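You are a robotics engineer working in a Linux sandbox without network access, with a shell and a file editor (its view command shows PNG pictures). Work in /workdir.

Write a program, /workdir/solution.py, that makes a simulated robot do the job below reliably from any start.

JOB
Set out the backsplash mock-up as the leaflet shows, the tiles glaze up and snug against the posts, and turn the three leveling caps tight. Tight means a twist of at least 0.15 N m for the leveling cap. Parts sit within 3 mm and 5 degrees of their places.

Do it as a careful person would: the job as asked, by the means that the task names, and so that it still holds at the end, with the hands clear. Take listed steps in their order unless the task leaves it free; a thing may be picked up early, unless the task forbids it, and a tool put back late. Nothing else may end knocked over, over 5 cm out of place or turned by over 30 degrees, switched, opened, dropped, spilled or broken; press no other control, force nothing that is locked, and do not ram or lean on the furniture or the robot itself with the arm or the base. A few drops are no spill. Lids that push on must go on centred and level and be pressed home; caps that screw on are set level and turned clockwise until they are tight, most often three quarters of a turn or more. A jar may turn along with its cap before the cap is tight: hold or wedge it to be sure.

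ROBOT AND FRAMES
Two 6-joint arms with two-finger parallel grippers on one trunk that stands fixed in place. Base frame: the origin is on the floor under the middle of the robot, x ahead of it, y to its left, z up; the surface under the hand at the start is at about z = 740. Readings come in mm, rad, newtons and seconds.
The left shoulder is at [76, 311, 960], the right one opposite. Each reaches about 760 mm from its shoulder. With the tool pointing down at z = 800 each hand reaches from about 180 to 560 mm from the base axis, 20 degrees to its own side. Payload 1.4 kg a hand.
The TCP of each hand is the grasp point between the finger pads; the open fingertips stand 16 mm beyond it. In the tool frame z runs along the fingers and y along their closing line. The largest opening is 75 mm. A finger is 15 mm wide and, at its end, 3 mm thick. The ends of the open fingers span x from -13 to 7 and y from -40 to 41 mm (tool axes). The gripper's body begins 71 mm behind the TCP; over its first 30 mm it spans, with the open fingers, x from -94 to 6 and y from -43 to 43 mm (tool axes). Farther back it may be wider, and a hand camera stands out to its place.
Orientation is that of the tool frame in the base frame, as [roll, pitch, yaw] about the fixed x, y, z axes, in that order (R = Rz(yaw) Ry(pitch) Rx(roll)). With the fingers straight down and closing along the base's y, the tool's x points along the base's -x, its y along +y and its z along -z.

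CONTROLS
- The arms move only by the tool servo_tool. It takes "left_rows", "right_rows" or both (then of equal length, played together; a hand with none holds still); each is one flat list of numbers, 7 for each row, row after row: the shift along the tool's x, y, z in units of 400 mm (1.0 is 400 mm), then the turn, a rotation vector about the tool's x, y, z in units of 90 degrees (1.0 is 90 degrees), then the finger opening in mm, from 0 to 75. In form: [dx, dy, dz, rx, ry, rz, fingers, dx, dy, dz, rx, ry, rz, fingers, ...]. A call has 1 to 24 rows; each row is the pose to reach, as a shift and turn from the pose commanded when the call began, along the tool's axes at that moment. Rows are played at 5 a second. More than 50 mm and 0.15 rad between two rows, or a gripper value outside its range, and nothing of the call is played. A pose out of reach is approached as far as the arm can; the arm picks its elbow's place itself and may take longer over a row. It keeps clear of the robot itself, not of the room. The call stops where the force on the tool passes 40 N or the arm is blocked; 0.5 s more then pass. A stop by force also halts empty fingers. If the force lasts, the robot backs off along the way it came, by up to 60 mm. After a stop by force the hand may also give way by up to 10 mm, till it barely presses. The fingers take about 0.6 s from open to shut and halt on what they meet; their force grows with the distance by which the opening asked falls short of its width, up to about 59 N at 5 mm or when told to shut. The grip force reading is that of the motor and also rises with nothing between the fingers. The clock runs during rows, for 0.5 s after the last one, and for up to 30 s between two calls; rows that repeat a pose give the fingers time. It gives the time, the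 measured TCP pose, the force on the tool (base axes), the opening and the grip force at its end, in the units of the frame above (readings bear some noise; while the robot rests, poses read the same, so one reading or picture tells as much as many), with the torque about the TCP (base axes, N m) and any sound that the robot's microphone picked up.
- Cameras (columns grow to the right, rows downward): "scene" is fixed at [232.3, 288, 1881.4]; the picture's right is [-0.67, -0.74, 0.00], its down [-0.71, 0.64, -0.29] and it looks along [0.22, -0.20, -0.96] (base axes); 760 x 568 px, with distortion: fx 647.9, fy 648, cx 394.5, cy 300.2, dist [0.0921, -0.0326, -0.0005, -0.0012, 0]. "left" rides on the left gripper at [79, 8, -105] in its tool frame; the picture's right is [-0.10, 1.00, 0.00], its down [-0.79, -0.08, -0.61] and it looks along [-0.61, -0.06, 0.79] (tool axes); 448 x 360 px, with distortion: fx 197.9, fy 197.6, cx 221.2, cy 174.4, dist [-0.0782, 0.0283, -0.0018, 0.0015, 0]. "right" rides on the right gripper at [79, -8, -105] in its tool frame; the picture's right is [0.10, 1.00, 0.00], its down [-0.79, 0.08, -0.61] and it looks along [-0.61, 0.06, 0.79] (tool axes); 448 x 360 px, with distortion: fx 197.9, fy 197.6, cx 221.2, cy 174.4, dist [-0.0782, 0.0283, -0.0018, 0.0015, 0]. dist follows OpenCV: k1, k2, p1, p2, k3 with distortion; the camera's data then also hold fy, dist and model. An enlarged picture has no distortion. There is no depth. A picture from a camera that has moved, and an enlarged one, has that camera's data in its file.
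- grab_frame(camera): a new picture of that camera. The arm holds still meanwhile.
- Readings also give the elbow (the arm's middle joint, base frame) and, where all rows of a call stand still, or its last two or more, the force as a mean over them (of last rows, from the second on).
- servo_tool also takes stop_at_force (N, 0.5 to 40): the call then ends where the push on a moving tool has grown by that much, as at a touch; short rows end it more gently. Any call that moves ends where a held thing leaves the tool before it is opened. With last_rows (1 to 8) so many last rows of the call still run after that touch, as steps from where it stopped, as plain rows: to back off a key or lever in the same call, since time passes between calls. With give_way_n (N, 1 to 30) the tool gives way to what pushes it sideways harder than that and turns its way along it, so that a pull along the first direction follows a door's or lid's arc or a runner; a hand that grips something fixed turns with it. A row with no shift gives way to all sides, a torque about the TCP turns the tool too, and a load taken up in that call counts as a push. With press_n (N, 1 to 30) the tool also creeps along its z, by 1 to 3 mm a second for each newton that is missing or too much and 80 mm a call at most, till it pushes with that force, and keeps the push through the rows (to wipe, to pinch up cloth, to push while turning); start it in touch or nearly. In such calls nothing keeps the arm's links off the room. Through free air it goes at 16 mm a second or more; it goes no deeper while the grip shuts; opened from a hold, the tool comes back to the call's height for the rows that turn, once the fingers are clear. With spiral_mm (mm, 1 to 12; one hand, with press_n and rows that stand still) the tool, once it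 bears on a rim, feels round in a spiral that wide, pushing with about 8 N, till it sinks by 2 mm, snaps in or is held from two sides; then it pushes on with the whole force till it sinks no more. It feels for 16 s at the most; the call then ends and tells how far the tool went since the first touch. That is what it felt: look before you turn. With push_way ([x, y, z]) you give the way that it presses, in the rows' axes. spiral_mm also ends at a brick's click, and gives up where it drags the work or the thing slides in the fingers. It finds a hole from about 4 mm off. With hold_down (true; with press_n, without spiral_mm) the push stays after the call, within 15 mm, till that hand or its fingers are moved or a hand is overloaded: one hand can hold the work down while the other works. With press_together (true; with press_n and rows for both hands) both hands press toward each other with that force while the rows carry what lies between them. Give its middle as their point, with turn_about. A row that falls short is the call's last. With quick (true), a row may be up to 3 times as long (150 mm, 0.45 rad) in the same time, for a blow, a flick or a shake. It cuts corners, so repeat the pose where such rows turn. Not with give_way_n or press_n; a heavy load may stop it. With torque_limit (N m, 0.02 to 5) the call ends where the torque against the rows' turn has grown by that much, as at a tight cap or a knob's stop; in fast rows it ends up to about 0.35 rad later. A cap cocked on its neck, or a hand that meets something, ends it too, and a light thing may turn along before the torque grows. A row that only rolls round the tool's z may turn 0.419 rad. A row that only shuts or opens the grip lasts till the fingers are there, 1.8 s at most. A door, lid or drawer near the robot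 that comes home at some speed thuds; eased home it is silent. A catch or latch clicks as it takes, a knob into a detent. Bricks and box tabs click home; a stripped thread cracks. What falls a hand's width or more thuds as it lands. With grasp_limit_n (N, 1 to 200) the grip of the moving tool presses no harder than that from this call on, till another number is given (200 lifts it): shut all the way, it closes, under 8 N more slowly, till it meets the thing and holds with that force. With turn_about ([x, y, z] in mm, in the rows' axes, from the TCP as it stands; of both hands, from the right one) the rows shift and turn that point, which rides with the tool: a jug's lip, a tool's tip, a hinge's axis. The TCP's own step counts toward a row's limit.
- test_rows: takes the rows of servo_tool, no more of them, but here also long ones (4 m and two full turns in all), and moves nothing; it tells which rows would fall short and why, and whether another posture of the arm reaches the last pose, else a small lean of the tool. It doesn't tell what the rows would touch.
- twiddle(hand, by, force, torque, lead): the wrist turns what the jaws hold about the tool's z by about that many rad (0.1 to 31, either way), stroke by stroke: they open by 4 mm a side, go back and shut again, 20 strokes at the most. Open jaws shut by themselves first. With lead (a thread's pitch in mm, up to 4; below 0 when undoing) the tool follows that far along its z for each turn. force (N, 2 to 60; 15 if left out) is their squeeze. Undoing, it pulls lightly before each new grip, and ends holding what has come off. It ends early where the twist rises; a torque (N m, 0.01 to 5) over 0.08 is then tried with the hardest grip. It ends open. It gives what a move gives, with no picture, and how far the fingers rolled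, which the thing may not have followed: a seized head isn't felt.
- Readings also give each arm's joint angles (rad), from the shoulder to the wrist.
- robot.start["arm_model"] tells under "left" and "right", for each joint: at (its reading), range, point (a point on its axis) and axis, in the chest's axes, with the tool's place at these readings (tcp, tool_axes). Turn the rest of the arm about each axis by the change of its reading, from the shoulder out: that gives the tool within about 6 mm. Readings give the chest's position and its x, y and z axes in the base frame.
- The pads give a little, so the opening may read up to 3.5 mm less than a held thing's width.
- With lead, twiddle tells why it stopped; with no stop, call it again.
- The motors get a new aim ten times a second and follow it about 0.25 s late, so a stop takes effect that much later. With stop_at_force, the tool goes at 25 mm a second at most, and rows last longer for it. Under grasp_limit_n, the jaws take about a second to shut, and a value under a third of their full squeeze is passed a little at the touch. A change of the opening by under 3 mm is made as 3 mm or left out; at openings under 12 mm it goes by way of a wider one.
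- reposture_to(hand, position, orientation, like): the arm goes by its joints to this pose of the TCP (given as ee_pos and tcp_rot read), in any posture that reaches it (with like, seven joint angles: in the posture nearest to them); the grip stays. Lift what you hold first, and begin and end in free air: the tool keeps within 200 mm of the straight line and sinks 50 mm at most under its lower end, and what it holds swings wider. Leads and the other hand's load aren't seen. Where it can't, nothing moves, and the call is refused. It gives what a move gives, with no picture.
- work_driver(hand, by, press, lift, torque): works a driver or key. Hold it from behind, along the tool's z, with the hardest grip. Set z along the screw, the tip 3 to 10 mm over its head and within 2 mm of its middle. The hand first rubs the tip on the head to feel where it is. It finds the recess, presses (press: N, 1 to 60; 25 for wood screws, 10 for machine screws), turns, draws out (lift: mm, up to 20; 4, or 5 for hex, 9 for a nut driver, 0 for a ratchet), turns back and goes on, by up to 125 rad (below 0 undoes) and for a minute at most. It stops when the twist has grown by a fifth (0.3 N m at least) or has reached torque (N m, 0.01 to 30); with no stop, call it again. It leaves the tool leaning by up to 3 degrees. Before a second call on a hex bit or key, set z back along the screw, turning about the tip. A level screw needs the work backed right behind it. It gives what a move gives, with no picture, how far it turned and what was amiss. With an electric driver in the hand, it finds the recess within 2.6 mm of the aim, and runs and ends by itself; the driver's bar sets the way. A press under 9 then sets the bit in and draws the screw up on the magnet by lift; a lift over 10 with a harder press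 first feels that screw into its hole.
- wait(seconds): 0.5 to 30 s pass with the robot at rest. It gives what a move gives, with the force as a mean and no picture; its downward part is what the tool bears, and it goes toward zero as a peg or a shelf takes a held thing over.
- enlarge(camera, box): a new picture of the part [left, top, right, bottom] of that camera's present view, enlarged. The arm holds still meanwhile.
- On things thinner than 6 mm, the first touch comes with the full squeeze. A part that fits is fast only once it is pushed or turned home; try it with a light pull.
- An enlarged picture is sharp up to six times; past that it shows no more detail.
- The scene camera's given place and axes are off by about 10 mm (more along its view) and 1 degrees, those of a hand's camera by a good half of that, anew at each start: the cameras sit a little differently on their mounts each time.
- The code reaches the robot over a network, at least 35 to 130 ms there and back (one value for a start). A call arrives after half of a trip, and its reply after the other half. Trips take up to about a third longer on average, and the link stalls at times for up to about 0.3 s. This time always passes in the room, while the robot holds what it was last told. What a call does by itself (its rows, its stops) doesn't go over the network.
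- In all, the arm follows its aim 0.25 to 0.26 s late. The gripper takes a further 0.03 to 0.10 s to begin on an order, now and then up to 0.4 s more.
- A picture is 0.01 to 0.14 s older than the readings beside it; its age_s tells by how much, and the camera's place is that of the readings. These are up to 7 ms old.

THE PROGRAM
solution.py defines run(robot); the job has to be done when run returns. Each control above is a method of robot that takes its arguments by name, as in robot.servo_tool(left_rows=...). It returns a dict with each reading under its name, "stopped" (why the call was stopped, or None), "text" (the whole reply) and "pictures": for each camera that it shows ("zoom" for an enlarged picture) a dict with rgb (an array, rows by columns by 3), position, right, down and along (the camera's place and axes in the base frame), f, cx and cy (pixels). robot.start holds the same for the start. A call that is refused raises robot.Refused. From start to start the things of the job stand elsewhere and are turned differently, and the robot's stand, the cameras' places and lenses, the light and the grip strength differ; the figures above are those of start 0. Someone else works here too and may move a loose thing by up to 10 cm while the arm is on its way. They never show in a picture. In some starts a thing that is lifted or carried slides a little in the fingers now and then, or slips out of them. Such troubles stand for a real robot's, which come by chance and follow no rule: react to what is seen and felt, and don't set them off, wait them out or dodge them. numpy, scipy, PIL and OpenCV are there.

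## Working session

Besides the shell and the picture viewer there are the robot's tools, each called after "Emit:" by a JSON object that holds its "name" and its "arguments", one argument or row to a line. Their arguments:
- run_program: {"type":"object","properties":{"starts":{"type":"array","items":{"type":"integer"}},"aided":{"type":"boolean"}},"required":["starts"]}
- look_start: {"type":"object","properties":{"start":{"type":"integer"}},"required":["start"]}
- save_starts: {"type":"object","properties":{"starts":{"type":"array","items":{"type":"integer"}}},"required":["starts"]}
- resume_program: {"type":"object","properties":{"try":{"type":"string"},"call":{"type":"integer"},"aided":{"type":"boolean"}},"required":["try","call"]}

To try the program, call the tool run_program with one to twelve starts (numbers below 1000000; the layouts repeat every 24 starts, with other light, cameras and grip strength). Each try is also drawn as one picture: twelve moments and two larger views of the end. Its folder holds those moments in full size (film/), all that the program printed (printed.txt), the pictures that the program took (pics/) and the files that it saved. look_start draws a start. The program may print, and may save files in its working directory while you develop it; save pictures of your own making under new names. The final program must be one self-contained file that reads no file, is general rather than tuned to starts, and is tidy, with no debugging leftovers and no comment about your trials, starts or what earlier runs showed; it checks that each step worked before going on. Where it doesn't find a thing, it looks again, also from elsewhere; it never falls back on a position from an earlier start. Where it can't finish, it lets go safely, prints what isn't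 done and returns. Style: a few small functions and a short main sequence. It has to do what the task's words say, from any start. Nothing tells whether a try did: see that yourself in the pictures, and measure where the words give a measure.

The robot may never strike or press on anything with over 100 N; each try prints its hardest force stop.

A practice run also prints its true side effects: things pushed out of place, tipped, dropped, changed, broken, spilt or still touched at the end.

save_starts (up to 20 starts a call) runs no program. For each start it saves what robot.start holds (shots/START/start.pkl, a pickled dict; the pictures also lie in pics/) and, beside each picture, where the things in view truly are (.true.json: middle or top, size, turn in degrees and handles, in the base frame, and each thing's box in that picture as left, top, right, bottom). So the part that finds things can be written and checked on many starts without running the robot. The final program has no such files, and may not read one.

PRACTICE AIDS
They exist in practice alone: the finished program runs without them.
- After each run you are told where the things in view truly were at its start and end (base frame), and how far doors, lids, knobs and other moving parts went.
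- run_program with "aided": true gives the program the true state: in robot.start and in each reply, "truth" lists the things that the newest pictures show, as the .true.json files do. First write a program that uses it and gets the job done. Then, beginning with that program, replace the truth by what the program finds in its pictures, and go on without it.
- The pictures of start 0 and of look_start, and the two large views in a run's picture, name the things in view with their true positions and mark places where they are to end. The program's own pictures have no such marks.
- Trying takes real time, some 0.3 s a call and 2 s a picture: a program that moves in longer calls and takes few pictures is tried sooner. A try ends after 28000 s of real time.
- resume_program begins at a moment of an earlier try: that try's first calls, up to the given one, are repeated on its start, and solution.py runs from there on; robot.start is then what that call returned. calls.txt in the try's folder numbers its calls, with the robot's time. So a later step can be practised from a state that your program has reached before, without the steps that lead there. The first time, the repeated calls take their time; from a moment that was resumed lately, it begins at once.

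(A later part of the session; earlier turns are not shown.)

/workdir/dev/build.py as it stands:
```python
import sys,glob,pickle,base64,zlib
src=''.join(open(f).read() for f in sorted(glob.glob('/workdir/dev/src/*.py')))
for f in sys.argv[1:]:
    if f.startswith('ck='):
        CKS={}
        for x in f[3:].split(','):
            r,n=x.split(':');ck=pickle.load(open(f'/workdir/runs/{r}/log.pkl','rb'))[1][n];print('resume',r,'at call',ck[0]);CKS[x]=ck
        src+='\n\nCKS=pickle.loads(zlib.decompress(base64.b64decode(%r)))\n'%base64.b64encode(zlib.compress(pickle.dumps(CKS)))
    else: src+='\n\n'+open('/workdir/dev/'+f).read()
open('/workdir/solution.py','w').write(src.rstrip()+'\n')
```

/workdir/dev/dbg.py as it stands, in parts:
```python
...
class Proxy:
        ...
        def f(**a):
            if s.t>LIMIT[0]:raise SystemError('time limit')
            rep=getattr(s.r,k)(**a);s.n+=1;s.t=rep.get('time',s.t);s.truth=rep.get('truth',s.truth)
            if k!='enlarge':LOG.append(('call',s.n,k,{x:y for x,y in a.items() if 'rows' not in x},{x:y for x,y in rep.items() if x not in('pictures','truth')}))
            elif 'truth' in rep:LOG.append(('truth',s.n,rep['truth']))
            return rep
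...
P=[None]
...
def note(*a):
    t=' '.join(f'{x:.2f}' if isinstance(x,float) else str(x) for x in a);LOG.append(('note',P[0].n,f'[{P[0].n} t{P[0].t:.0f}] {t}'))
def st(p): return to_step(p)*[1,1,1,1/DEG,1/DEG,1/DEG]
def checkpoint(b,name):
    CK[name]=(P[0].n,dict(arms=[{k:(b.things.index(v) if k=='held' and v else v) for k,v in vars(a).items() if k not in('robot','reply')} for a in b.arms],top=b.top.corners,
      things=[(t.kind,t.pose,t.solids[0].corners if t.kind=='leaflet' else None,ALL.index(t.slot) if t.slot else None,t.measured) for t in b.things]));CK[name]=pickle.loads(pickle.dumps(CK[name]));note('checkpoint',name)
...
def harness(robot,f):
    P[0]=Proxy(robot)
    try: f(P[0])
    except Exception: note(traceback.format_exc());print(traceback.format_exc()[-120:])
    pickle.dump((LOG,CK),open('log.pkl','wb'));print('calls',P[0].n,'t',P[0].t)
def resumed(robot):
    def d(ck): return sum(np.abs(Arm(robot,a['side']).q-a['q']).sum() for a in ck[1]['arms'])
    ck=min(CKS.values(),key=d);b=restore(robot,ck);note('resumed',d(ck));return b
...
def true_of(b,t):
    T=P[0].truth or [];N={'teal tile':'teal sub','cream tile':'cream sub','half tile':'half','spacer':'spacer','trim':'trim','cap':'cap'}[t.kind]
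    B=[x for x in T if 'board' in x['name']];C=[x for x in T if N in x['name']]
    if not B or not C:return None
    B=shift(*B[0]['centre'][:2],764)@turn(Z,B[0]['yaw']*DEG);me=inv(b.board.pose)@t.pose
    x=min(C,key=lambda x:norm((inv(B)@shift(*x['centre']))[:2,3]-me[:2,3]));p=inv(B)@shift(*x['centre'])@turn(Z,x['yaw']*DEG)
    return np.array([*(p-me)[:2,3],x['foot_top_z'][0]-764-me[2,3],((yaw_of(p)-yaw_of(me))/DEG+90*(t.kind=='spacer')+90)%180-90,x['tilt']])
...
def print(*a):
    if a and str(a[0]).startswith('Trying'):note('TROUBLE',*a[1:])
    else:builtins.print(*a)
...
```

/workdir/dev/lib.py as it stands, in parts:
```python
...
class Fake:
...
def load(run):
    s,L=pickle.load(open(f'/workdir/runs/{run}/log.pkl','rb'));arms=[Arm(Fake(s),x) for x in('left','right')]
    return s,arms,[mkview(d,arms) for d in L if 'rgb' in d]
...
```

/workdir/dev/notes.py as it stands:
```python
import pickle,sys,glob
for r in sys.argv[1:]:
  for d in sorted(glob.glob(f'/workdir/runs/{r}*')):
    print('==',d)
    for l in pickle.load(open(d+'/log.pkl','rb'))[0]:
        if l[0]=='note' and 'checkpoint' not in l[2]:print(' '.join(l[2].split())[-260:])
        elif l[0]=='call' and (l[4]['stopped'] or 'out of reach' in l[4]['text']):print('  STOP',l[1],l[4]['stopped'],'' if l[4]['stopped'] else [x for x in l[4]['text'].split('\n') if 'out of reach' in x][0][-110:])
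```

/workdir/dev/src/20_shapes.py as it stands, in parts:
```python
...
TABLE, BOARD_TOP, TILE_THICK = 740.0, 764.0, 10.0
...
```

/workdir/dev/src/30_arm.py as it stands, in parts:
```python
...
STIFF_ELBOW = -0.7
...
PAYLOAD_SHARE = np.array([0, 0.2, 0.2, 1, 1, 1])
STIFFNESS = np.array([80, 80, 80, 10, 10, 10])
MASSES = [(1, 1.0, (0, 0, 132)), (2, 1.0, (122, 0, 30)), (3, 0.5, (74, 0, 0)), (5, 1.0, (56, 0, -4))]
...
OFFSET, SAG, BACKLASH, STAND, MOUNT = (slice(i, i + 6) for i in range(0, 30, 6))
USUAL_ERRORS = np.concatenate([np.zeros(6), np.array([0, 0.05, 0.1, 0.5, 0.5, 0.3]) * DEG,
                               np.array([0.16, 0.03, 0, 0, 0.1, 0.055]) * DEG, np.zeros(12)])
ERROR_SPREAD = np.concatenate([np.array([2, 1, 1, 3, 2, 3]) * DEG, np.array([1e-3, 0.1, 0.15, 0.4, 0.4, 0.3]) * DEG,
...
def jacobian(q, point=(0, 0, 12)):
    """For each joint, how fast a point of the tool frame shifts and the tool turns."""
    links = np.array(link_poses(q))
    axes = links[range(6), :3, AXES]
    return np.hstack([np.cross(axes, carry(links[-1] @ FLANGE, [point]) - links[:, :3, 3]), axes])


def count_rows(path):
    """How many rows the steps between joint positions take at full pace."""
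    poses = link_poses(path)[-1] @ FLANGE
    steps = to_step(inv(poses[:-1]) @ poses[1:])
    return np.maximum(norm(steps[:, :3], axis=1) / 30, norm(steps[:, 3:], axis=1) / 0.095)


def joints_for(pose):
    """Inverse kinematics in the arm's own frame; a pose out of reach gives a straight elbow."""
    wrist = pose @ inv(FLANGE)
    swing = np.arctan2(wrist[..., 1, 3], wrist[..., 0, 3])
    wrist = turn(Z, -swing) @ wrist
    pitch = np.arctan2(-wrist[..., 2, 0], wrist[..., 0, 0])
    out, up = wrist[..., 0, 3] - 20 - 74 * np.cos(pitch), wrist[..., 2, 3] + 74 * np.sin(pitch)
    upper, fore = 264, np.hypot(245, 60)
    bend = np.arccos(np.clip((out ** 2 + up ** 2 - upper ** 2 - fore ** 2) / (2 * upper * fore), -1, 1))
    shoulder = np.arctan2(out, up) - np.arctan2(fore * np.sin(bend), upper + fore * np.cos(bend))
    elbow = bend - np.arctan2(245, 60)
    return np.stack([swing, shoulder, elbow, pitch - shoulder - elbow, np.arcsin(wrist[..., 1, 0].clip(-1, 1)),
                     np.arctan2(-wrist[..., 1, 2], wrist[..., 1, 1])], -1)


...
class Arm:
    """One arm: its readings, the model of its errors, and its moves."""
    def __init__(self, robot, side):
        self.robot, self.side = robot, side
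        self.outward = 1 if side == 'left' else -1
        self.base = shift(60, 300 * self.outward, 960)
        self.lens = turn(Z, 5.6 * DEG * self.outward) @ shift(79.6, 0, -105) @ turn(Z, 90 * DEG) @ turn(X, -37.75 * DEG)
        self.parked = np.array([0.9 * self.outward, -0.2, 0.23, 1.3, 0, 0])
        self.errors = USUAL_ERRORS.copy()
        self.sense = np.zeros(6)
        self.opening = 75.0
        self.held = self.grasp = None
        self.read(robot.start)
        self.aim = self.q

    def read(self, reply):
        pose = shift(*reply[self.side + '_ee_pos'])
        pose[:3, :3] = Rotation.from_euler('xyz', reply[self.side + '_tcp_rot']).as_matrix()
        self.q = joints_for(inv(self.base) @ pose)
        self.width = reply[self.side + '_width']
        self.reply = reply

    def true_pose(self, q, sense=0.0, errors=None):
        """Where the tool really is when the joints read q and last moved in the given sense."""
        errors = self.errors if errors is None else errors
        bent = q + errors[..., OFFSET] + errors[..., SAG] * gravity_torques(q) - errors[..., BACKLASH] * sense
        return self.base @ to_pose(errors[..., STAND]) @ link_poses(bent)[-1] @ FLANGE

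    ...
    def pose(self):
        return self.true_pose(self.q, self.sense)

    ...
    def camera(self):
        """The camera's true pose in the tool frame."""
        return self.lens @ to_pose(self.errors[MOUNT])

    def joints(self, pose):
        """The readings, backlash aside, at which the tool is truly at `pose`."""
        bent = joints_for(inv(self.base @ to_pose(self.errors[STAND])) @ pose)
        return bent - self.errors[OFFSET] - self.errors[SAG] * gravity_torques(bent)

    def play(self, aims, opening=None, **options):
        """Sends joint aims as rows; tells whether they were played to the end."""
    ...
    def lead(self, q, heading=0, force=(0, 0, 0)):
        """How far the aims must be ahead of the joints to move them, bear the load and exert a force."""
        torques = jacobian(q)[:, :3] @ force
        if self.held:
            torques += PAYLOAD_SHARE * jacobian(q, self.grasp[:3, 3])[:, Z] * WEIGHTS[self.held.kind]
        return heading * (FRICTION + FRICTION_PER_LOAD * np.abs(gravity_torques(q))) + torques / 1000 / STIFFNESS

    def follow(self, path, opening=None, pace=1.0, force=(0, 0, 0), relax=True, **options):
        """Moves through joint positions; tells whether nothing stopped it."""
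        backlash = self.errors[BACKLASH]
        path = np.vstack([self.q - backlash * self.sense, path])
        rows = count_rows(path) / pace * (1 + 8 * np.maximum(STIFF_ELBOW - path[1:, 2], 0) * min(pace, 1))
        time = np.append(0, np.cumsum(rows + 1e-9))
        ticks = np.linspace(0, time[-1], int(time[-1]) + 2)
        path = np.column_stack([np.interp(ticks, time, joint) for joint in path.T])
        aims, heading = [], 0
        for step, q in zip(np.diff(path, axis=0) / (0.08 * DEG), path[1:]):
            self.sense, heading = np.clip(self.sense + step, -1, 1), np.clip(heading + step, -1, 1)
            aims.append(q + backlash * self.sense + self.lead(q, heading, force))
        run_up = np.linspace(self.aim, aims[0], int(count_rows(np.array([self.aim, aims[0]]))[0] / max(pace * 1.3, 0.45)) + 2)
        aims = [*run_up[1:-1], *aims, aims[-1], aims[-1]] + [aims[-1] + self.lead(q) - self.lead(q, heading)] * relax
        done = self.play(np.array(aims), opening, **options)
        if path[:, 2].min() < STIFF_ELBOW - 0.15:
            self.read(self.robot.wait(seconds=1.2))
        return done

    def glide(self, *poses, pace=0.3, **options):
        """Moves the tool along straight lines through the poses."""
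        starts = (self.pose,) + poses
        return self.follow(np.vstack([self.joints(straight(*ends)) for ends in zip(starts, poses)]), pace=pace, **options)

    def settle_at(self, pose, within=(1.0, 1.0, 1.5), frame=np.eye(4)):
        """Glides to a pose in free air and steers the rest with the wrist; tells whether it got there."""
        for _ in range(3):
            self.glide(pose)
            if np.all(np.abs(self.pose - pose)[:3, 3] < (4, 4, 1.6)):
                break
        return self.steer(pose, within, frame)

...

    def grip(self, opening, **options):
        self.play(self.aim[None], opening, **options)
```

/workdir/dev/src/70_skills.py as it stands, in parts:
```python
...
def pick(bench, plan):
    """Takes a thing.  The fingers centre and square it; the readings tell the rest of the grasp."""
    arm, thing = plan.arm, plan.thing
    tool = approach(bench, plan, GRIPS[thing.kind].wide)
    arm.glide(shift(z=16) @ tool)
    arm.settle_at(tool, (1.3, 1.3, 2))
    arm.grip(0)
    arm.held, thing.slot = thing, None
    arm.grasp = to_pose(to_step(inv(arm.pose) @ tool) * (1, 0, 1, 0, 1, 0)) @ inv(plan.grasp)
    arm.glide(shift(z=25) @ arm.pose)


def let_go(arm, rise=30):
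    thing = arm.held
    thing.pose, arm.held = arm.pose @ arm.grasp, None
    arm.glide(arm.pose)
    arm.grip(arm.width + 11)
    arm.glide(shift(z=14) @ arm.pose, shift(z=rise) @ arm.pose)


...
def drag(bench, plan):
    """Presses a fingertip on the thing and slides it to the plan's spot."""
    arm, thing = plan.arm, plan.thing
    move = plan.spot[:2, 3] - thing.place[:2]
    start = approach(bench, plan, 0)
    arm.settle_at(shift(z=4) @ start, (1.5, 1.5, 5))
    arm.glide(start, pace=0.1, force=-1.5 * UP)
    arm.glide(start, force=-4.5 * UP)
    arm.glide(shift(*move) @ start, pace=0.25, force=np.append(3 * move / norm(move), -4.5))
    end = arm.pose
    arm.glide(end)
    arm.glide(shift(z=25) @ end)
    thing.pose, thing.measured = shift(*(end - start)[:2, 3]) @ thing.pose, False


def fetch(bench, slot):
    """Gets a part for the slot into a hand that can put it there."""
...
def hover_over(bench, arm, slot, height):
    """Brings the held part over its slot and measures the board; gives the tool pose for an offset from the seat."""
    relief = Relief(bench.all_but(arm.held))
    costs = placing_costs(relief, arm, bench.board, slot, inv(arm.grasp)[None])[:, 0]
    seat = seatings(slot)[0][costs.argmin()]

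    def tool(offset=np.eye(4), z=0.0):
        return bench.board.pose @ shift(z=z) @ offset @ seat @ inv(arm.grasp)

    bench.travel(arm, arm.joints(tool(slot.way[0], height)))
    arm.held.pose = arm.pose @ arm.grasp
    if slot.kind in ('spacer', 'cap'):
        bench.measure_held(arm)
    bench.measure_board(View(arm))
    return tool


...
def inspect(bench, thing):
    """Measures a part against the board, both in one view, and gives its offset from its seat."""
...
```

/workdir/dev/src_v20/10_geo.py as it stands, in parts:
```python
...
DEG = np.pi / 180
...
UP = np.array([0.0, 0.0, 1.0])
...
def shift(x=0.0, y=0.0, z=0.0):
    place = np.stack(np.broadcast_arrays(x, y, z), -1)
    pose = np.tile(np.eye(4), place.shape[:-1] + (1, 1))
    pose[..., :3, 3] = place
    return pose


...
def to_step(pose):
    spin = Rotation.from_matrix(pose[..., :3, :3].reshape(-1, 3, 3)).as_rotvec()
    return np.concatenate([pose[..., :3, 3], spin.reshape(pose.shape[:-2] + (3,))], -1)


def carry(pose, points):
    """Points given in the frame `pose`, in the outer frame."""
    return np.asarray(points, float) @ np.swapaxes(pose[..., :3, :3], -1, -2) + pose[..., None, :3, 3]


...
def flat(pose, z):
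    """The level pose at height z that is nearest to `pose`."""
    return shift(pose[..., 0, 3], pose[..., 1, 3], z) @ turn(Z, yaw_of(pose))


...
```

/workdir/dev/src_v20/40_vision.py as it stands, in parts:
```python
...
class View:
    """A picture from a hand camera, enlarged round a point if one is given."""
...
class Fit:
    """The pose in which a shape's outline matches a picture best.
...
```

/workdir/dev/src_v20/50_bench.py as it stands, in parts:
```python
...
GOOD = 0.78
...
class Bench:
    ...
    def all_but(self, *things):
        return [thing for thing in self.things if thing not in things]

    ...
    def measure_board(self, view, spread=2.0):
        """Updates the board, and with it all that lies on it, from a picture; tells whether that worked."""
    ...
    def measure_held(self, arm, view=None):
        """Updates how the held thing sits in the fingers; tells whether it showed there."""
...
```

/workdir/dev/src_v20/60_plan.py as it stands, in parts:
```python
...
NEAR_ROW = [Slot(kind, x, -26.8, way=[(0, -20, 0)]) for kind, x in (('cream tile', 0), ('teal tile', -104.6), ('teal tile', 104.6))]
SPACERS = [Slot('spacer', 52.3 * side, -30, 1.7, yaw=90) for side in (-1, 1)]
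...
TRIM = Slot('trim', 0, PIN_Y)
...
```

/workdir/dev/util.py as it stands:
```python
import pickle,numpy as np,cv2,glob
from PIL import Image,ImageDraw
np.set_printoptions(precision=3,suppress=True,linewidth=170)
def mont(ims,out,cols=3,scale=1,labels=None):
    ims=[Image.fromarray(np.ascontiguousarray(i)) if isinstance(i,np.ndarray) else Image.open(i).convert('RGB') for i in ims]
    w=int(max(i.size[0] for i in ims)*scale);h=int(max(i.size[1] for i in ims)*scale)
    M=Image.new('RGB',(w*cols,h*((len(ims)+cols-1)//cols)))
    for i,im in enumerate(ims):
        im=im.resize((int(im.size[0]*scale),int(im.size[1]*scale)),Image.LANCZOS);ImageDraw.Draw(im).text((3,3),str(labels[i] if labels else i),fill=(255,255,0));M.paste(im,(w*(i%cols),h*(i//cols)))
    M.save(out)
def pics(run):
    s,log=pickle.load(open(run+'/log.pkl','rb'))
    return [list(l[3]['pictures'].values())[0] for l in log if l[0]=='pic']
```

```bash
cd /workdir/dev; cat > t28.py <<'E'
from lib import *
L,CK=pickle.load(open('/workdir/runs/022_start0/log.pkl','rb'));s=pickle.load(open('/workdir/shots/0/start.pkl','rb'));a=Arm(Fake(s),'right')
np.set_printoptions(precision=2)
D=[]
for l in L:
    if l[0]=='call' and 436<=l[1]<=476:
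        r=l[4];a.read(r);j=np.array(r['right_joint angles']);q=np.array([j[0]*-1,j[1],j[3],j[4],j[5],j[6]])
        D.append(np.r_[a.q,j])
        if l[1]<452:print(l[1],(a.q/DEG),(j/DEG),r['right_ee_pos'],r['left_ee_pos'],r['left_tcp_rot'])
D=np.array(D)
E
OMP_NUM_THREADS=1 timeout 200 python3 t28.py
```

```text
437 [ 38.94  52.81 -28.84  46.77 -10.61  26.27] [ 38.9   52.83   0.    61.08  46.7  100.61  26.3 ] [472.3, 18.4, 834.4] [202.4, 479.2, 1024.8] [-3.131, 0.238, -2.244]
438 [ 39.07  52.78 -28.81  45.61  -9.86  26.56] [39.08 52.83  0.   61.08 45.72 99.81 26.53] [473.9, 24.3, 835.3] [202.4, 479.2, 1024.8] [-3.131, 0.238, -2.244]
439 [ 39.03  52.74 -28.8   45.63 -10.11  26.42] [ 39.02  52.83   0.    61.08  45.72 100.1   26.41] [474.5, 23.3, 835.6] [202.4, 479.2, 1024.8] [-3.131, 0.238, -2.244]
440 [ 39.1   52.75 -28.8   46.27 -10.1   26.49] [39.08 52.83  0.   61.08 46.41 99.98 26.41] [472.0, 22.2, 835.0] [202.4, 479.2, 1024.8] [-3.131, 0.238, -2.244]
441 [ 39.09  52.82 -29.78  46.44 -10.18  26.45] [ 39.08  52.83   0.    60.22  46.41 100.21  26.53] [475.3, 24.4, 839.3] [202.4, 479.2, 1024.8] [-3.131, 0.238, -2.244]
442 [ 39.02  52.83 -29.57  46.84 -10.25  26.4 ] [ 39.02  52.83   0.    60.39  46.93 100.21  26.41] [473.7, 22.0, 837.8] [202.4, 479.2, 1024.7] [-3.131, 0.238, -2.244]
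443 [ 38.89  52.94 -29.85  47.45 -10.23  26.45] [ 38.9   52.88   0.    60.28  47.33 100.32  26.41] [473.3, 20.2, 837.8] [202.4, 479.2, 1024.7] [-3.131, 0.238, -2.244]
444 [ 38.95  52.88 -29.68  47.16 -10.11  26.26] [ 39.02  52.83   0.    60.39  47.1  100.21  26.3 ] [473.2, 21.1, 837.7] [202.4, 479.2, 1024.7] [-3.131, 0.238, -2.244]
445 [ 38.81  53.07 -30.04  47.78 -11.03  26.33] [ 38.79  53.11   0.    59.99  47.78 101.01  26.3 ] [474.6, 17.2, 837.5] [202.4, 479.1, 1024.7] [-3.131, 0.238, -2.244]
446 [ 38.84  53.19 -30.12  47.7  -10.55  26.46] [ 38.79  53.23   0.    59.87  47.78 100.5   26.41] [473.9, 19.0, 836.9] [202.4, 479.2, 1024.7] [-3.131, 0.238, -2.244]
447 [ 38.89  53.05 -29.86  47.71 -10.3   26.37] [ 38.9   53.     0.    60.22  47.73 100.32  26.3 ] [472.4, 19.2, 836.7] [202.4, 479.2, 1024.7] [-3.131, 0.238, -2.244]
448 [ 38.84  53.08 -29.87  47.68 -10.01  26.26] [ 38.9   53.11   0.    60.1   47.73 100.1   26.3 ] [472.3, 19.5, 836.5] [202.4, 479.2, 1024.7] [-3.131, 0.238, -2.244]
449 [ 38.8   53.09 -29.87  47.61 -10.15  26.21] [ 38.79  53.11   0.    60.1   47.73 100.21  26.3 ] [473.0, 19.0, 836.5] [202.4, 479.2, 1024.7] [-3.131, 0.238, -2.244]
450 [ 38.89  53.08 -29.84  47.57 -10.37  26.4 ] [ 38.9   53.11   0.    60.1   47.61 100.38  26.41] [472.9, 19.3, 836.5] [202.4, 479.2, 1024.7] [-3.131, 0.238, -2.244]
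451 [ 38.8   53.08 -29.85  47.3  -10.2   26.37] [ 38.79  53.11   0.    60.1   47.38 100.21  26.41] [474.0, 19.8, 836.7] [202.4, 479.2, 1024.7] [-3.131, 0.238, -2.244]
```

```bash
cd /workdir/dev; python3 - <<'E'
p='src/30_arm.py';s=open(p).read()
a=s.index("    def settle_at");b=s.index("    def grip")
s=s[:a]+'''    def settle_at(self, pose, within, frame=np.eye(4)):
        """Glides to a pose in free air, again if its height is off, and steers the rest."""
        for _ in range(3):
            self.glide(pose)
            if np.all(np.abs(self.pose - pose)[:3, 3] < (4, 4, 1.6)):
                break
        self.steer(lambda: pose, within, frame)

    def steer(self, goal, within, frame):
        """Corrects the tool's x, y and turn (in degrees) in a level frame, by short pushes of the wrist joints."""
        weights = np.zeros((3, 6))
        weights[:2, :3], weights[2, 5] = frame[:3, :2].T, 1 / DEG
        weights /= np.array(within)[:, None]
        extra = np.zeros((2, 6))
        for _ in range(10):
            miss = weights @ np.append((goal() - self.pose)[:3, 3], to_step(goal() @ inv(self.pose))[3:])
            if np.abs(miss).max() < 1:
                return
            rates = weights @ jacobian(self.q, (0, 0, 0)).T * NIMBLENESS
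            need = NIMBLENESS * np.linalg.solve(rates.T @ rates + np.eye(6), rates.T @ miss)
            need[np.abs(need) < min(0.08 * DEG, 0.5 * np.abs(need).max())] = 0
            heading, goal_q = np.sign(need), self.q + need
            side = (np.int32(heading > 0), range(6))
            push = goal_q + self.lead(goal_q, heading) + heading * extra[side]
            self.play(np.array([push, push, goal_q + self.lead(goal_q)]))
            extra[side] += np.clip(0.8 * heading * (goal_q - self.q), -0.2 * DEG, 0.25 * DEG)
            self.sense = np.clip(self.sense + heading * np.abs(self.q - goal_q + need) / (0.08 * DEG), -1, 1)

    def drift(self, depth):
        """The shift of the tool in a dip."""
        rate = jacobian(self.q)[1, :3]
        return rate * depth / -rate[Z]

    def dip(self, depth, pace=0.06):
        """Lowers the tool by the shoulder alone, which keeps it best on its course."""
        change = np.eye(6)[1] * depth / -jacobian(self.q)[1, Z]
        self.follow(self.q - self.errors[BACKLASH] * self.sense + change, pace=pace)

'''+s[b:]
s=s.replace("STIFFNESS =","NIMBLENESS = np.array([0, 0, 0, 0.6, 2, 2]) * DEG\nSTIFFNESS =",1)
open(p,'w').write(s)
E
cat > p9.py <<'E'
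def job(robot):
    b=resumed(robot);slot=SPACERS[0]
    arm=fetch(b,slot);cap=arm.held;tool=hover_over(b,arm,slot,35);B=b.board.pose
    rng=np.random.default_rng(0)
    def seen():
        v=View(arm);f=Fit(v,'board',B,2*np.array([1,1,1,.003,.003,.004]),pivot=flat(v.tool,BOARD_TOP),others=[t for t in b.things if t.slot or t is arm.held],search=4)
        return (inv(f.pose)@arm.pose)[:3,3]-(inv(B)@arm.pose)[:3,3]
    for k in range(12):
        w=(.3,2,1) if k<6 else (.6,.6,.4)
        n=P[0].n;goal=tool(shift(*rng.normal(size=2)*3),30);arm.glide(goal);e0=(B[:3,:3].T@(arm.pose-goal)[:3,3])
        arm.steer(lambda:goal,w,B);e1=B[:3,:3].T@(arm.pose-goal)[:3,3];m=P[0].n-n;s1=seen();p=arm.pose;q=arm.q
        arm.dip(5);d=(arm.pose-p)[:3,3];note(m,e0,'->',e1,round(st(inv(B)@arm.pose@inv(goal)@B)[5],2),'vis',s1,'| dip',round(d[2],1),B[:3,:3].T@(d-arm.drift(-d[2])),'vis',seen()-s1,'dq',(arm.q-q)/DEG)
def run(robot): harness(robot,job)
E
python3 build.py dbg.py ck=020_start0:tiles p9.py
```

```text
resume 020_start0 at call 418
```

Emit:
{"name": "resume_program", "arguments": {
  "try": "020_start0",
  "call": 418,
  "aided": true
}}

```text
start 0: the program ran to its end; ended at 933 s after 94 calls; force stops 0; side effects: tm spacer1 is still touched; picture: runs/023_start0/film.png
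truly, at the start (base frame, mm): tile mock-up board middle [477.0, 31.0, 769.0], turned -95.0 degrees; cream half tile middle [697.0, -362.0, 745.0], turned -111.0 degrees; teal subway tile middle [284.0, 285.0, 745.0], turned -13.0 degrees; teal subway tile middle [610.0, 473.0, 745.0], turned -100.0 degrees; cream half tile middle [477.0, -342.0, 745.0], turned -80.0 degrees; teal subway tile middle [642.0, 271.0, 745.0], turned 9.0 degrees; cream subway tile middle [499.0, 312.0, 745.0], turned -57.0 degrees; teal subway tile middle [496.0, 516.0, 745.0], turned -154.0 degrees; joint spacer middle [687.0, -270.0, 752.0], turned -119.0 degrees; joint spacer middle [308.0, -391.0, 752.0], turned 157.0 degrees; edge trim middle [307.0, -77.0, 745.0], turned -102.0 degrees; leveling cap middle [391.0, -272.0, 757.0], turned 101.0 degrees; leveling cap middle [388.0, -363.0, 757.0], turned 162.0 degrees; leveling cap middle [407.0, -437.0, 757.0], turned -70.0 degrees
truly, at the end (base frame, mm): tile mock-up board middle [477.0, 31.0, 769.0], turned -95.0 degrees; cream half tile middle [492.0, -101.0, 769.0], turned -95.0 degrees; teal subway tile middle [460.0, 137.0, 769.0], turned 83.0 degrees; teal subway tile middle [441.0, -72.0, 769.0], turned -94.0 degrees; cream half tile middle [516.0, 157.0, 769.0], turned -95.0 degrees; teal subway tile middle [509.0, 80.0, 769.0], turned -95.0 degrees; cream subway tile middle [450.0, 34.0, 769.0], turned -97.0 degrees; teal subway tile middle [499.0, -23.0, 769.0], turned 85.0 degrees; joint spacer middle [687.0, -270.0, 752.0], turned -119.0 degrees; joint spacer middle [450.0, 87.0, 798.0], turned 85.0 degrees; edge trim middle [307.0, -77.0, 745.0], turned -102.0 degrees; leveling cap middle [391.0, -272.0, 757.0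], turned 101.0 degrees; leveling cap middle [388.0, -363.0, 757.0], turned 162.0 degrees; leveling cap middle [407.0, -437.0, 757.0], turned -70.0 degrees; leaflet middle [819.0, 38.0, 873.0], turned -90.0 degrees
calls 512 t 932.8
```

```bash
cd /workdir/dev; python3 notes.py 023 | cut -c1-300
```

```text
== /workdir/runs/023_start0
[418 t0] resumed 0.00
[428 t839] pick spacer r c 0.70 lean 35 w 11.10 [-0.4 0. -0.2 0. 0. 0. ]
[438 t852] 3 [0.9 0.6 1.8] -> [ 0.3 -0. 1.3] -0.08 vis [-1. -1.1 -0.6] | dip -4.90 [ 0.5 -0.6 -0. ] vis [0.5 0.1 0.2] dq [ 0. 0.1 0.8 -0.5 0. -0.1]
[444 t858] 3 [ 0.3 -1.1 -1.6] -> [-0.3 0.1 -4.4] -0.00 vis [-0.3 -0.6 0.1] | dip -4.20 [-0.9 0.4 0. ] vis [0.1 0.4 0.1] dq [ 0. 0.6 -0.2 -0. 0. 0. ]
[452 t867] 5 [1.4 0.8 1.2] -> [ 0. -0.3 -2. ] 0.12 vis [-1.3 -1.7 -0.1] | dip -3.60 [-0.6 0.2 -0. ] vis [0.3 0.2 0. ] dq [ 0. 0.4 -0.1 -0. 0.1 -0.1]
[463 t880] 8 [ 2. -1. 0.] -> [ 0. -0.4 -1.5] -0.03 vis [0.3 0.7 0.5] | dip -6.10 [0.7 1.1 0. ] vis [-0.4 -1. -0.6] dq [-0.1 0.5 0.4 -0.4 0. -0. ]
[469 t886] 3 [1.7 3.6 2.8] -> [0.2 1.6 1.1] 0.35 vis [-1.8 -1.8 0.1] | dip -3.80 [ 0.2 -0. 0. ] vis [ 0.2 -0. -0.3] dq [-0. 0.1 0.7 -0.6 -0. -0.1]
[473 t891] 1 [0.3 0.3 1.8] -> [0.3 0.3 1.8] -0.10 vis [0.1 0.2 0. ] | dip -2.30 [1.3 1.2 0. ] vis [-0.7 -1.2 -0.2] dq [-0.2 0.3 -0.2 0.2 0.1 -0.1]
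[479 t897] 3 [1.6 1.8 2.8] -> [0.5 0.5 1.5] -0.05 vis [-1.6 -1.7 -0.3] | dip -5.80 [-0.6 0.7 0. ] vis [ 0.2 -0.3 0.5] dq [-0. 0.6 0. -0.2 0. 0. ]
[486 t904] 4 [ 2. 1.4 -4.1] -> [ 0.3 0.2 -6.4] -0.28 vis [-1.7 -2.1 0.6] | dip -5.00 [0.8 0.6 0. ] vis [ 0.3 -0. -0.5] dq [-0.1 0.7 -0.1 0.2 -0.2 0.1]
[493 t912] 4 [ 3.1 0.1 -0.1] -> [ 0.1 -0. -1.3] 0.05 vis [-1.3 -1.7 0.4] | dip -3.00 [-0.4 -0.3 -0. ] vis [ 0.6 0.4 -0.5] dq [ 0. 0.5 -0.2 0.2 0.1 0.1]
[498 t918] 2 [ 1. -0.1 -1.5] -> [ 0.3 -0.2 -1.9] 0.02 vis [-0.1 0.3 0.6] | dip -3.70 [0.8 0.3 0. ] vis [ 0. -0.6 -0.7] dq [-0.1 0.5 -0.2 0.3 0. -0.1]
[505 t925] 4 [ 1.4 1.6 -0.3] -> [ 0.4 -0.2 -1.2] 0.05 vis [-1.5 -1.7 -0. ] | dip -2.50 [ 1.9 -0.2 0. ] vis [ 0.1 -0.1 -0.4] dq [-0.1 -0. 0.6 -0.1 -0. -0. ]
[512 t933] 4 [2.4 1.5 0.2] -> [ 0.5 -0.2 -4.2] 0.03 vis [-1.5 -2.1 0.3] | dip -4.70 [0.1 0.5 0. ] vis [ 0.1 -0.1 -0.4] dq [-0. 0.4 0.2 -0.2 0.1 -0.1]
```

```bash
cd /workdir/dev; cat > t29.py <<'E'
from lib import *
L,CK=pickle.load(open('/workdir/runs/023_start0/log.pkl','rb'));s=pickle.load(open('/workdir/shots/0/start.pkl','rb'));a=Arm(Fake(s),'right')
rows=[]
for l in L:
    if l[0]=='aim' and l[1]>428:rows.append(['q',l[1],l[4],l[3]])
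    if l[0]=='view':v=l[2];a.errors=v['errors']
    if l[0]=='fit' and l[2]=='board' and l[1]>430:
        T=inv(a.true_pose(v['q'],0)@a.camera@l[4])@a.true_pose(v['q'],0)   # tool in the board's frame, by sight
        rows.append(['v',l[1],v['q'],T,v['sense']])
print('backlash',a.errors[BACKLASH]/DEG)
B=None
for r in rows:
    if r[0]=='q':print(r[1],'   q1',round(r[2][0]/DEG,2),'aim',round(r[3][0]/DEG,2),'q5',round(r[2][4]/DEG,2))
    else:
        if B is None:B=a.true_pose(r[2],r[4])@inv(r[3])
        true=B@r[3];d=(true-a.true_pose(r[2],0))[:3,3];J=jacobian(r[2],(0,0,0))[0,:3]
        print(r[1],'link-q',round(d@J/(J@J)/DEG,2),'link',round(d@J/(J@J)/DEG+r[2][0]/DEG,2),'model',round(-r[4][0]*a.errors[BACKLASH][0]/DEG,2),'rad',round(d@np.cross(J,UP)/norm(J),1))
E
OMP_NUM_THREADS=1 timeout 200 python3 t29.py
```

```text
backlash [ 0.1   0.03 -0.   -0.    0.08  0.02]
430    q1 48.94 aim 48.94 q5 -26.16
432 link-q -0.07 link 48.87 model -0.1 rad 0.1
433    q1 48.71 aim 48.78 q5 -26.51
434    q1 48.68 aim 48.71 q5 -26.03
435    q1 48.68 aim 48.68 q5 -26.0
436 link-q 0.12 link 48.8 model -0.01 rad 0.1
437    q1 48.69 aim 48.68 q5 -25.96
438 link-q 0.08 link 48.77 model -0.01 rad -0.2
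439    q1 48.6 aim 48.52 q5 -26.38
440    q1 48.5 aim 48.6 q5 -26.35
441    q1 48.54 aim 48.5 q5 -26.27
442 link-q 0.16 link 48.69 model 0.09 rad -0.1
443    q1 48.56 aim 48.54 q5 -26.25
444 link-q 0.11 link 48.67 model 0.09 rad 0.1
445    q1 48.7 aim 48.83 q5 -26.49
446    q1 48.61 aim 48.7 q5 -25.73
447    q1 48.56 aim 48.61 q5 -25.62
448    q1 48.47 aim 48.56 q5 -25.01
449    q1 48.5 aim 48.47 q5 -25.03
450 link-q 0.14 link 48.64 model -0.06 rad -0.1
451    q1 48.51 aim 48.5 q5 -24.98
452 link-q 0.1 link 48.61 model -0.06 rad -0.2
453    q1 48.03 aim 48.15 q5 -25.88
454    q1 47.94 aim 48.03 q5 -25.5
455    q1 47.87 aim 47.94 q5 -25.48
456    q1 47.81 aim 47.87 q5 -25.25
457    q1 47.84 aim 47.81 q5 -24.83
458    q1 47.87 aim 47.84 q5 -24.88
459    q1 47.96 aim 47.87 q5 -25.23
460    q1 47.89 aim 47.96 q5 -25.21
461 link-q 0.04 link 47.93 model 0.1 rad 0.1
462    q1 47.76 aim 47.89 q5 -25.2
463 link-q 0.15 link 47.91 model 0.1 rad -0.1
464    q1 48.89 aim 49.33 q5 -26.37
465    q1 48.74 aim 48.89 q5 -25.34
466    q1 48.58 aim 48.74 q5 -24.33
467 link-q 0.15 link 48.73 model -0.1 rad 0.2
468    q1 48.58 aim 48.58 q5 -24.34
469 link-q 0.13 link 48.71 model -0.1 rad 0.0
470    q1 48.84 aim 48.97 q5 -26.17
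471 link-q -0.09 link 48.75 model -0.1 rad 0.1
472    q1 48.65 aim 48.84 q5 -26.08
473 link-q 0.06 link 48.7 model -0.1 rad -0.2
474    q1 49.06 aim 49.37 q5 -26.35
475    q1 48.87 aim 49.06 q5 -25.36
476    q1 48.85 aim 48.87 q5 -24.93
477 link-q 0.12 link 48.97 model -0.1 rad 0.1
478    q1 48.83 aim 48.85 q5 -24.92
479 link-q 0.13 link 48.96 model -0.1 rad -0.2
480    q1 49.05 aim 49.3 q5 -26.46
481    q1 48.9 aim 49.05 q5 -25.54
482    q1 48.86 aim 48.9 q5 -25.18
483    q1 48.81 aim 48.86 q5 -24.9
484 link-q 0.16 link 48.97 model -0.1 rad -0.1
485    q1 48.76 aim 48.81 q5 -25.06
486 link-q 0.14 link 48.9 model -0.1 rad -0.2
487    q1 48.78 aim 49.05 q5 -26.17
488    q1 48.7 aim 48.78 q5 -25.77
489    q1 48.67 aim 48.7 q5 -24.94
490    q1 48.63 aim 48.67 q5 -24.98
491 link-q 0.12 link 48.75 model -0.1 rad -0.2
492    q1 48.66 aim 48.63 q5 -24.91
493 link-q 0.05 link 48.71 model -0.1 rad -0.2
494    q1 48.21 aim 48.31 q5 -26.08
495    q1 48.25 aim 48.21 q5 -26.05
496 link-q 0.09 link 48.34 model 0.1 rad 0.2
497    q1 48.18 aim 48.25 q5 -26.04
498 link-q 0.14 link 48.32 model 0.1 rad -0.1
499    q1 48.25 aim 48.5 q5 -26.19
500    q1 48.19 aim 48.25 q5 -25.57
501    q1 48.18 aim 48.19 q5 -24.99
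502    q1 48.16 aim 48.18 q5 -24.99
503 link-q 0.14 link 48.3 model -0.08 rad 0.0
504    q1 48.07 aim 48.16 q5 -25.0
505 link-q 0.14 link 48.21 model -0.08 rad -0.0
506    q1 48.58 aim 48.89 q5 -26.24
507    q1 48.35 aim 48.58 q5 -25.28
508    q1 48.32 aim 48.35 q5 -24.68
509    q1 48.26 aim 48.32 q5 -24.18
510 link-q 0.15 link 48.41 model -0.1 rad -0.2
511    q1 48.21 aim 48.26 q5 -24.13
512 link-q 0.15 link 48.36 model -0.1 rad -0.3
```

```bash
cd /workdir/dev; python3 - <<'E'
p='src/30_arm.py';s=open(p).read()
s=s.replace("STIFFNESS = np.array","PLAY = 0.125 * DEG\nSTIFFNESS = np.array",1)
s=s.replace("np.array([0.16, 0.03, 0, 0, 0.1, 0.055]) * DEG, np.zeros(12)","np.array([0.15, 0.03, 0, 0, 0.1, 0.055]) * DEG, np.zeros(12)")
s=s.replace('''def joints_for(pose):''','''def senses(sense, path):
    """Where each joint stands within its backlash, from -1 to 1, after each step of a path."""
    found = []
    for step in np.diff(path, axis=0):
        sense = np.clip(sense + step / PLAY, -1, 1)
        found.append(sense)
    return np.array(found)


def joints_for(pose):''')
s=s.replace('''        self.held = self.grasp = None
        self.read(robot.start)
''','''        self.held = self.grasp = self.q = None
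        self.read(robot.start)
''')
s=s.replace('''        self.q = joints_for(inv(self.base) @ pose)
''','''        q = joints_for(inv(self.base) @ pose)
        self.q, self.sense = q, senses(self.sense, [q if self.q is None else self.q, q])[0]
''')
a=s.index("    def follow(self");b=s.index("    def glide")
s=s[:a]+'''    def follow(self, path, opening=None, pace=1.0, force=(0, 0, 0), relax=True, **options):
        """Moves through joint positions; tells whether nothing stopped it."""
        sense, backlash = self.sense, self.errors[BACKLASH]
        path = np.vstack([self.q - backlash * sense, path])
        rows = count_rows(path) / pace * (1 + 8 * np.maximum(STIFF_ELBOW - path[1:, 2], 0) * min(pace, 1))
        time = np.append(0, np.cumsum(rows + 1e-9))
        ticks = np.linspace(0, time[-1], int(time[-1]) + 2)
        path = np.column_stack([np.interp(ticks, time, joint) for joint in path.T])
        headings = senses(0, 1.5 * path)
        path += backlash * np.vstack([sense, senses(sense, 2 * path)])
        aims = [q + self.lead(q, heading, force) for q, heading in zip(path[1:], headings)]
        run_up = np.linspace(self.aim, aims[0], int(count_rows(np.array([self.aim, aims[0]]))[0] / max(pace * 1.3, 0.45)) + 2)
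        aims = [*run_up[1:-1], *aims, aims[-1], aims[-1]] + [path[-1] + self.lead(path[-1], 0, force)] * relax
        done = self.play(np.array(aims), opening, **options)
        if path[:, 2].min() < STIFF_ELBOW - 0.15:
            self.read(self.robot.wait(seconds=1.2))
        if done:
            self.sense = senses(sense, path + np.linspace(0, self.q - path[-1], len(path)))[-1]
        return done

'''+s[b:]
a=s.index("    def settle_at");b=s.index("    def grip")
s=s[:a]+'''    def settle_at(self, pose):
        """Glides to a pose in free air, and again if it comes to rest too far off."""
        for _ in range(3):
            self.glide(pose)
            if np.all(np.abs(self.pose - pose)[:3, 3] < (3.5, 3.5, 1.6)):
                break

    def steer(self, pose, within, frame=np.eye(4)):
        """Aims a dip at a pose, within x, y and degrees in a level frame, by short pushes of the wrist joints."""
        extra = np.zeros((2, 6))
        rest = np.clip(self.aim, *(self.q + self.lead(self.q, side) for side in (-0.5, 0.5)))
        for _ in range(10):
            rates = jacobian(self.q, (0, 0, 0))
            weights = np.zeros((3, 6))
            weights[:2, :3] = frame[:3, :2].T @ (np.eye(3) - np.outer(rates[1, :3] / rates[1, Z], UP))
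            weights[2, 5] = 1 / DEG
            weights /= np.array(within)[:, None]
            miss = weights @ np.append((pose - self.pose)[:3, 3], to_step(pose @ inv(self.pose))[3:])
            if np.abs(miss).max() < 1:
                return
            rates = weights @ rates.T * NIMBLENESS
            need = NIMBLENESS * np.linalg.solve(rates.T @ rates + np.eye(6), rates.T @ miss)
            need[np.abs(need) < min(0.08 * DEG, 0.5 * np.abs(need).max())] = 0
            heading, goal = np.sign(need), self.q + need
            side = (np.int32(heading > 0), range(6))
            rest = np.where(heading, goal + self.lead(goal), rest)
            push = rest + self.lead(goal, heading) - self.lead(goal) + heading * extra[side]
            self.play(np.array([push, push, rest]))
            extra[side] += np.clip(0.8 * heading * (goal - self.q), -0.2 * DEG, 0.25 * DEG)

    def dip(self, depth):
        """Lowers the tool by the shoulder alone, which keeps it best on its course."""
        change = np.eye(6)[1] * depth / -jacobian(self.q)[1, Z]
        aims = np.linspace(self.aim, self.aim + change, int(depth / 2) + 2)
        aims[:, 1] += (self.q + self.lead(self.q, 1) - self.aim)[1]
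        self.play(np.vstack([aims, aims[-1]]))

'''+s[b:]
open(p,'w').write(s)

p='src/70_skills.py';s=open(p).read()
s=s.replace("    arm.settle_at(tool, (1.3, 1.3, 2))\n","    arm.settle_at(tool)\n    arm.steer(tool, (1.2, 2, 2), flat(tool, 0))\n")
s=s.replace("    arm.settle_at(shift(z=4) @ start, (1.5, 1.5, 5))\n","    arm.settle_at(shift(z=4) @ start)\n    arm.steer(start, (1.5, 1.5, 5))\n")
s=s.replace("    if slot.kind in ('spacer', 'cap'):\n","    if slot.kind in ('spacer', 'cap', 'trim'):\n")
s+='''

def height_of(bench, arm):
    """How high over the board the underside of the held part is."""
    return (inv(bench.board.pose) @ arm.pose @ arm.grasp)[Z, 3]


def lower_into(bench, arm, aim, within, depth):
    """Lines the held part up over the tool pose that `aim` gives and dips; tells how far it sank past that."""
    arm.settle_at(shift(z=4) @ aim())
    bench.measure_board(View(arm))
    rim = aim()
    arm.steer(rim, within, bench.board.pose)
    for _ in range(2):
        left = (arm.pose - rim)[Z, 3] + depth
        if left > 1:
            arm.dip(min(left + 1, 11))
    return (rim - arm.pose)[Z, 3]


def find_joint(bench, arm, slot):
    """The x of the tile edges on both sides of a spacer's slot, in the board's frame."""
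    view, edges = View(arm, carry(bench.board.pose, [slot.seat[:3, 3]])[0], 1.8), []
    for tile in bench.things:
        if tile.slot in NEAR_ROW and abs((tile.slot.seat - slot.seat)[X, 3]) < 60:
            fit = Fit(view, tile.kind, tile.pose, [1.5, 1, 0.2, 0.002, 0.002, 0.015], others=bench.all_but(tile), search=2)
            tile.pose = fit.pose if fit.score > GOOD else tile.pose
            ends = carry(inv(bench.board.pose) @ tile.pose, [(-50, 0, 0), (50, 0, 0)])[:, X]
            edges.append(ends[np.abs(ends - slot.seat[X, 3]).argmin()])
    return np.sort(edges)
'''
open(p,'w').write(s)
E
cat > p9.py <<'E'
def job(robot):
    b=resumed(robot)
    for slot in SPACERS:
        arm=fetch(b,slot);sp=arm.held;tool=hover_over(b,arm,slot,25)
        def aim():
            sp.pose=arm.pose@arm.grasp;e=find_joint(b,arm,slot);note('joint',e);return tool(shift(e.mean()-slot.seat[X,3]),8.3)
        for k in range(5):
            n=P[0].n;e=find_joint(b,arm,slot);x=e.mean()-slot.seat[X,3]
            d=lower_into(b,arm,lambda:tool(shift(x),8.3),(.35,1.5,1),8.3);p=inv(b.board.pose)@arm.pose@arm.grasp;View(arm);sp.pose=arm.pose@arm.grasp
            note('joint',e,'calls',P[0].n-n,'sank',d,'at',p[:3,3],'true-me',true_of(b,sp),'e',(arm.aim-arm.q)/DEG)
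            if k<4:arm.glide(tool(shift(x),20),pace=.2);b.measure_held(arm);b.measure_board(View(arm))
        sp.slot=slot;let_go(arm);inspect(b,sp)
    checkpoint(b,'spacers')
    slot=TRIM;arm=fetch(b,slot);t=arm.held;tool=hover_over(b,arm,slot,25);note('grasp',st(arm.grasp))
    for k in range(5):
        n=P[0].n
        d=lower_into(b,arm,lambda:tool(z=10),(.6,.6,.2),5);p=inv(b.board.pose)@arm.pose@arm.grasp;View(arm);t.pose=arm.pose@arm.grasp
        note('calls',P[0].n-n,'sank',d,'at',st(p),'true-me',true_of(b,t),'e',(arm.aim-arm.q)/DEG)
        if k<4:arm.glide(tool(z=22),pace=.2);note(b.measure_held(arm),st(arm.grasp));b.measure_board(View(arm))
def run(robot): harness(robot,job)
E
python3 build.py dbg.py ck=020_start0:tiles p9.py
```

```text
resume 020_start0 at call 418
```

Emit:
{"name": "resume_program", "arguments": {
  "try": "020_start0",
  "call": 418,
  "aided": true
}}

```text
start 0: the program ran to its end; ended at 1026 s after 151 calls; force stops 0; side effects: none; picture: runs/024_start0/film.png
truly, at the start (base frame, mm): tile mock-up board middle [477.0, 31.0, 769.0], turned -95.0 degrees; cream half tile middle [697.0, -362.0, 745.0], turned -111.0 degrees; teal subway tile middle [284.0, 285.0, 745.0], turned -13.0 degrees; teal subway tile middle [610.0, 473.0, 745.0], turned -100.0 degrees; cream half tile middle [477.0, -342.0, 745.0], turned -80.0 degrees; teal subway tile middle [642.0, 271.0, 745.0], turned 9.0 degrees; cream subway tile middle [499.0, 312.0, 745.0], turned -57.0 degrees; teal subway tile middle [496.0, 516.0, 745.0], turned -154.0 degrees; joint spacer middle [687.0, -270.0, 752.0], turned -119.0 degrees; joint spacer middle [308.0, -391.0, 752.0], turned 157.0 degrees; edge trim middle [307.0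, -77.0, 745.0], turned -102.0 degrees; leveling cap middle [391.0, -272.0, 757.0], turned 101.0 degrees; leveling cap middle [388.0, -363.0, 757.0], turned 162.0 degrees; leveling cap middle [407.0, -437.0, 757.0], turned -70.0 degrees
truly, at the end (base frame, mm): tile mock-up board middle [477.0, 31.0, 769.0], turned -95.0 degrees; cream half tile middle [492.0, -101.0, 769.0], turned -95.0 degrees; teal subway tile middle [460.0, 137.0, 769.0], turned 83.0 degrees; teal subway tile middle [441.0, -71.0, 769.0], turned -94.0 degrees; cream half tile middle [516.0, 158.0, 769.0], turned -95.0 degrees; teal subway tile middle [509.0, 80.0, 769.0], turned -95.0 degrees; cream subway tile middle [450.0, 29.0, 769.0], turned -95.0 degrees; teal subway tile middle [499.0, -23.0, 769.0], turned 85.0 degrees; joint spacer middle [446.0, -20.0, 786.0], turned -96.0 degrees; joint spacer middle [452.0, 84.0, 778.0], turned 86.0 degrees; edge trim middle [307.0, -77.0, 745.0], turned -102.0 degrees; leveling cap middle [391.0, -272.0, 757.0], turned 101.0 degrees; leveling cap middle [407.0, -437.0, 757.0], turned -70.0 degrees; leaflet middle [819.0, 38.0, 873.0], turned -90.0 degrees
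ble('the %s is not to be seen in its place' % thing.kind)
<run_path>.Trouble: the spacer is not to be seen in its place

calls 569 t 1026.0
```

```bash
cd /workdir/dev; python3 notes.py 024 | cut -c1-300
```

```text
== /workdir/runs/024_start0
[418 t0] resumed 0.00
[428 t840] pick spacer r c 0.76 lean 35 w 10.80 [-0.5 0. 0. 0. 0.1 0. ]
[441 t856] joint [-55.2 -50.9] calls 9 sank 7.32 at [-51.5 -31.7 2.5] true-me [ 1.1 -0.8 -0.5 -0.1 2. ] e [ 0.2 1.3 0.1 0. -0.1 0.1]
[452 t868] joint [-55.4 -49.1] calls 8 sank 7.39 at [-50.6 -31.6 2.5] true-me [ 1.1 0.2 -0.5 -0. 1. ] e [ 0.1 1.3 0.7 -0.3 0. 0.1]
[463 t880] joint [-55.6 -47.3] calls 8 sank 6.79 at [-48.8 -30.9 3.1] true-me [ 0.3 0.6 -1.1 0.1 1. ] e [ 0.1 1.3 -0. 0.2 0. 0.1]
[473 t890] joint [-55.4 -46.7] calls 7 sank 7.52 at [-48.7 -31.6 2.4] true-me [ 0.2 0.3 -0.4 -0.1 1. ] e [ 0.2 1.6 -0.5 0.6 0.1 0.4]
[484 t902] joint [-55.4 -46.6] calls 8 sank 7.32 at [-50.9 -30.5 2.6] true-me [ 0.3 1. -0.6 0.9 1. ] e [ 0. 0.9 -0.3 0.1 0.1 -0.1]
[492 t919] inspect spacer [-52. -30.] [0.7 0.8 0. 1. ] true-me [ 1. -0.3 0.3 -0. 0. ]
[501 t942] pick spacer r c 1.43 lean 45 w 11.10 [-1.3 -0. -1. -0. -0.8 0. ]
[512 t957] joint [54.2 55.2] calls 7 sank 0.03 at [ 52.5 -28.4 10. ] true-me [ 0.1 -0.1 0. -0.2 1. ] e [ 0.3 1.9 -0.1 0.7 0. 0.3]
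[522 t968] joint [53.8 54.9] calls 7 sank -0.14 at [ 52.5 -27.8 10.2] true-me [ 0.1 0.3 -0.2 -0.1 1. ] e [0.2 2. 0. 0.5 0.1 0.3]
[535 t982] joint [53.6 54.6] calls 10 sank -0.41 at [ 52.4 -28.3 10.4] true-me [ 0.2 0.8 -0.4 -0.1 1. ] e [0.3 2.2 0. 0.5 0.2 0.3]
[545 t993] joint [53.7 54.8] calls 7 sank 0.35 at [ 51.6 -26. 9.7] true-me [-0.2 0.4 0.3 -0.9 0. ] e [0.1 1.7 0.7 0.3 0.6 0.1]
[557 t1006] joint [53.9 54.9] calls 9 sank -0.24 at [ 52.7 -27.3 10.3] true-me [ 0.8 0.9 -0.3 -1. 0. ] e [0.2 1.9 0.1 0.4 0.4 0.3]
~~^^^^^^ File "solution.py", line 1446, in g r=f(*a,**k);note(name,*show(r,*a));return r File "solution.py", line 1275, in inspect raise Trouble('the %s is not to be seen in its place' % thing.kind) <run_path>.Trouble: the spacer is not to be seen in its place
```

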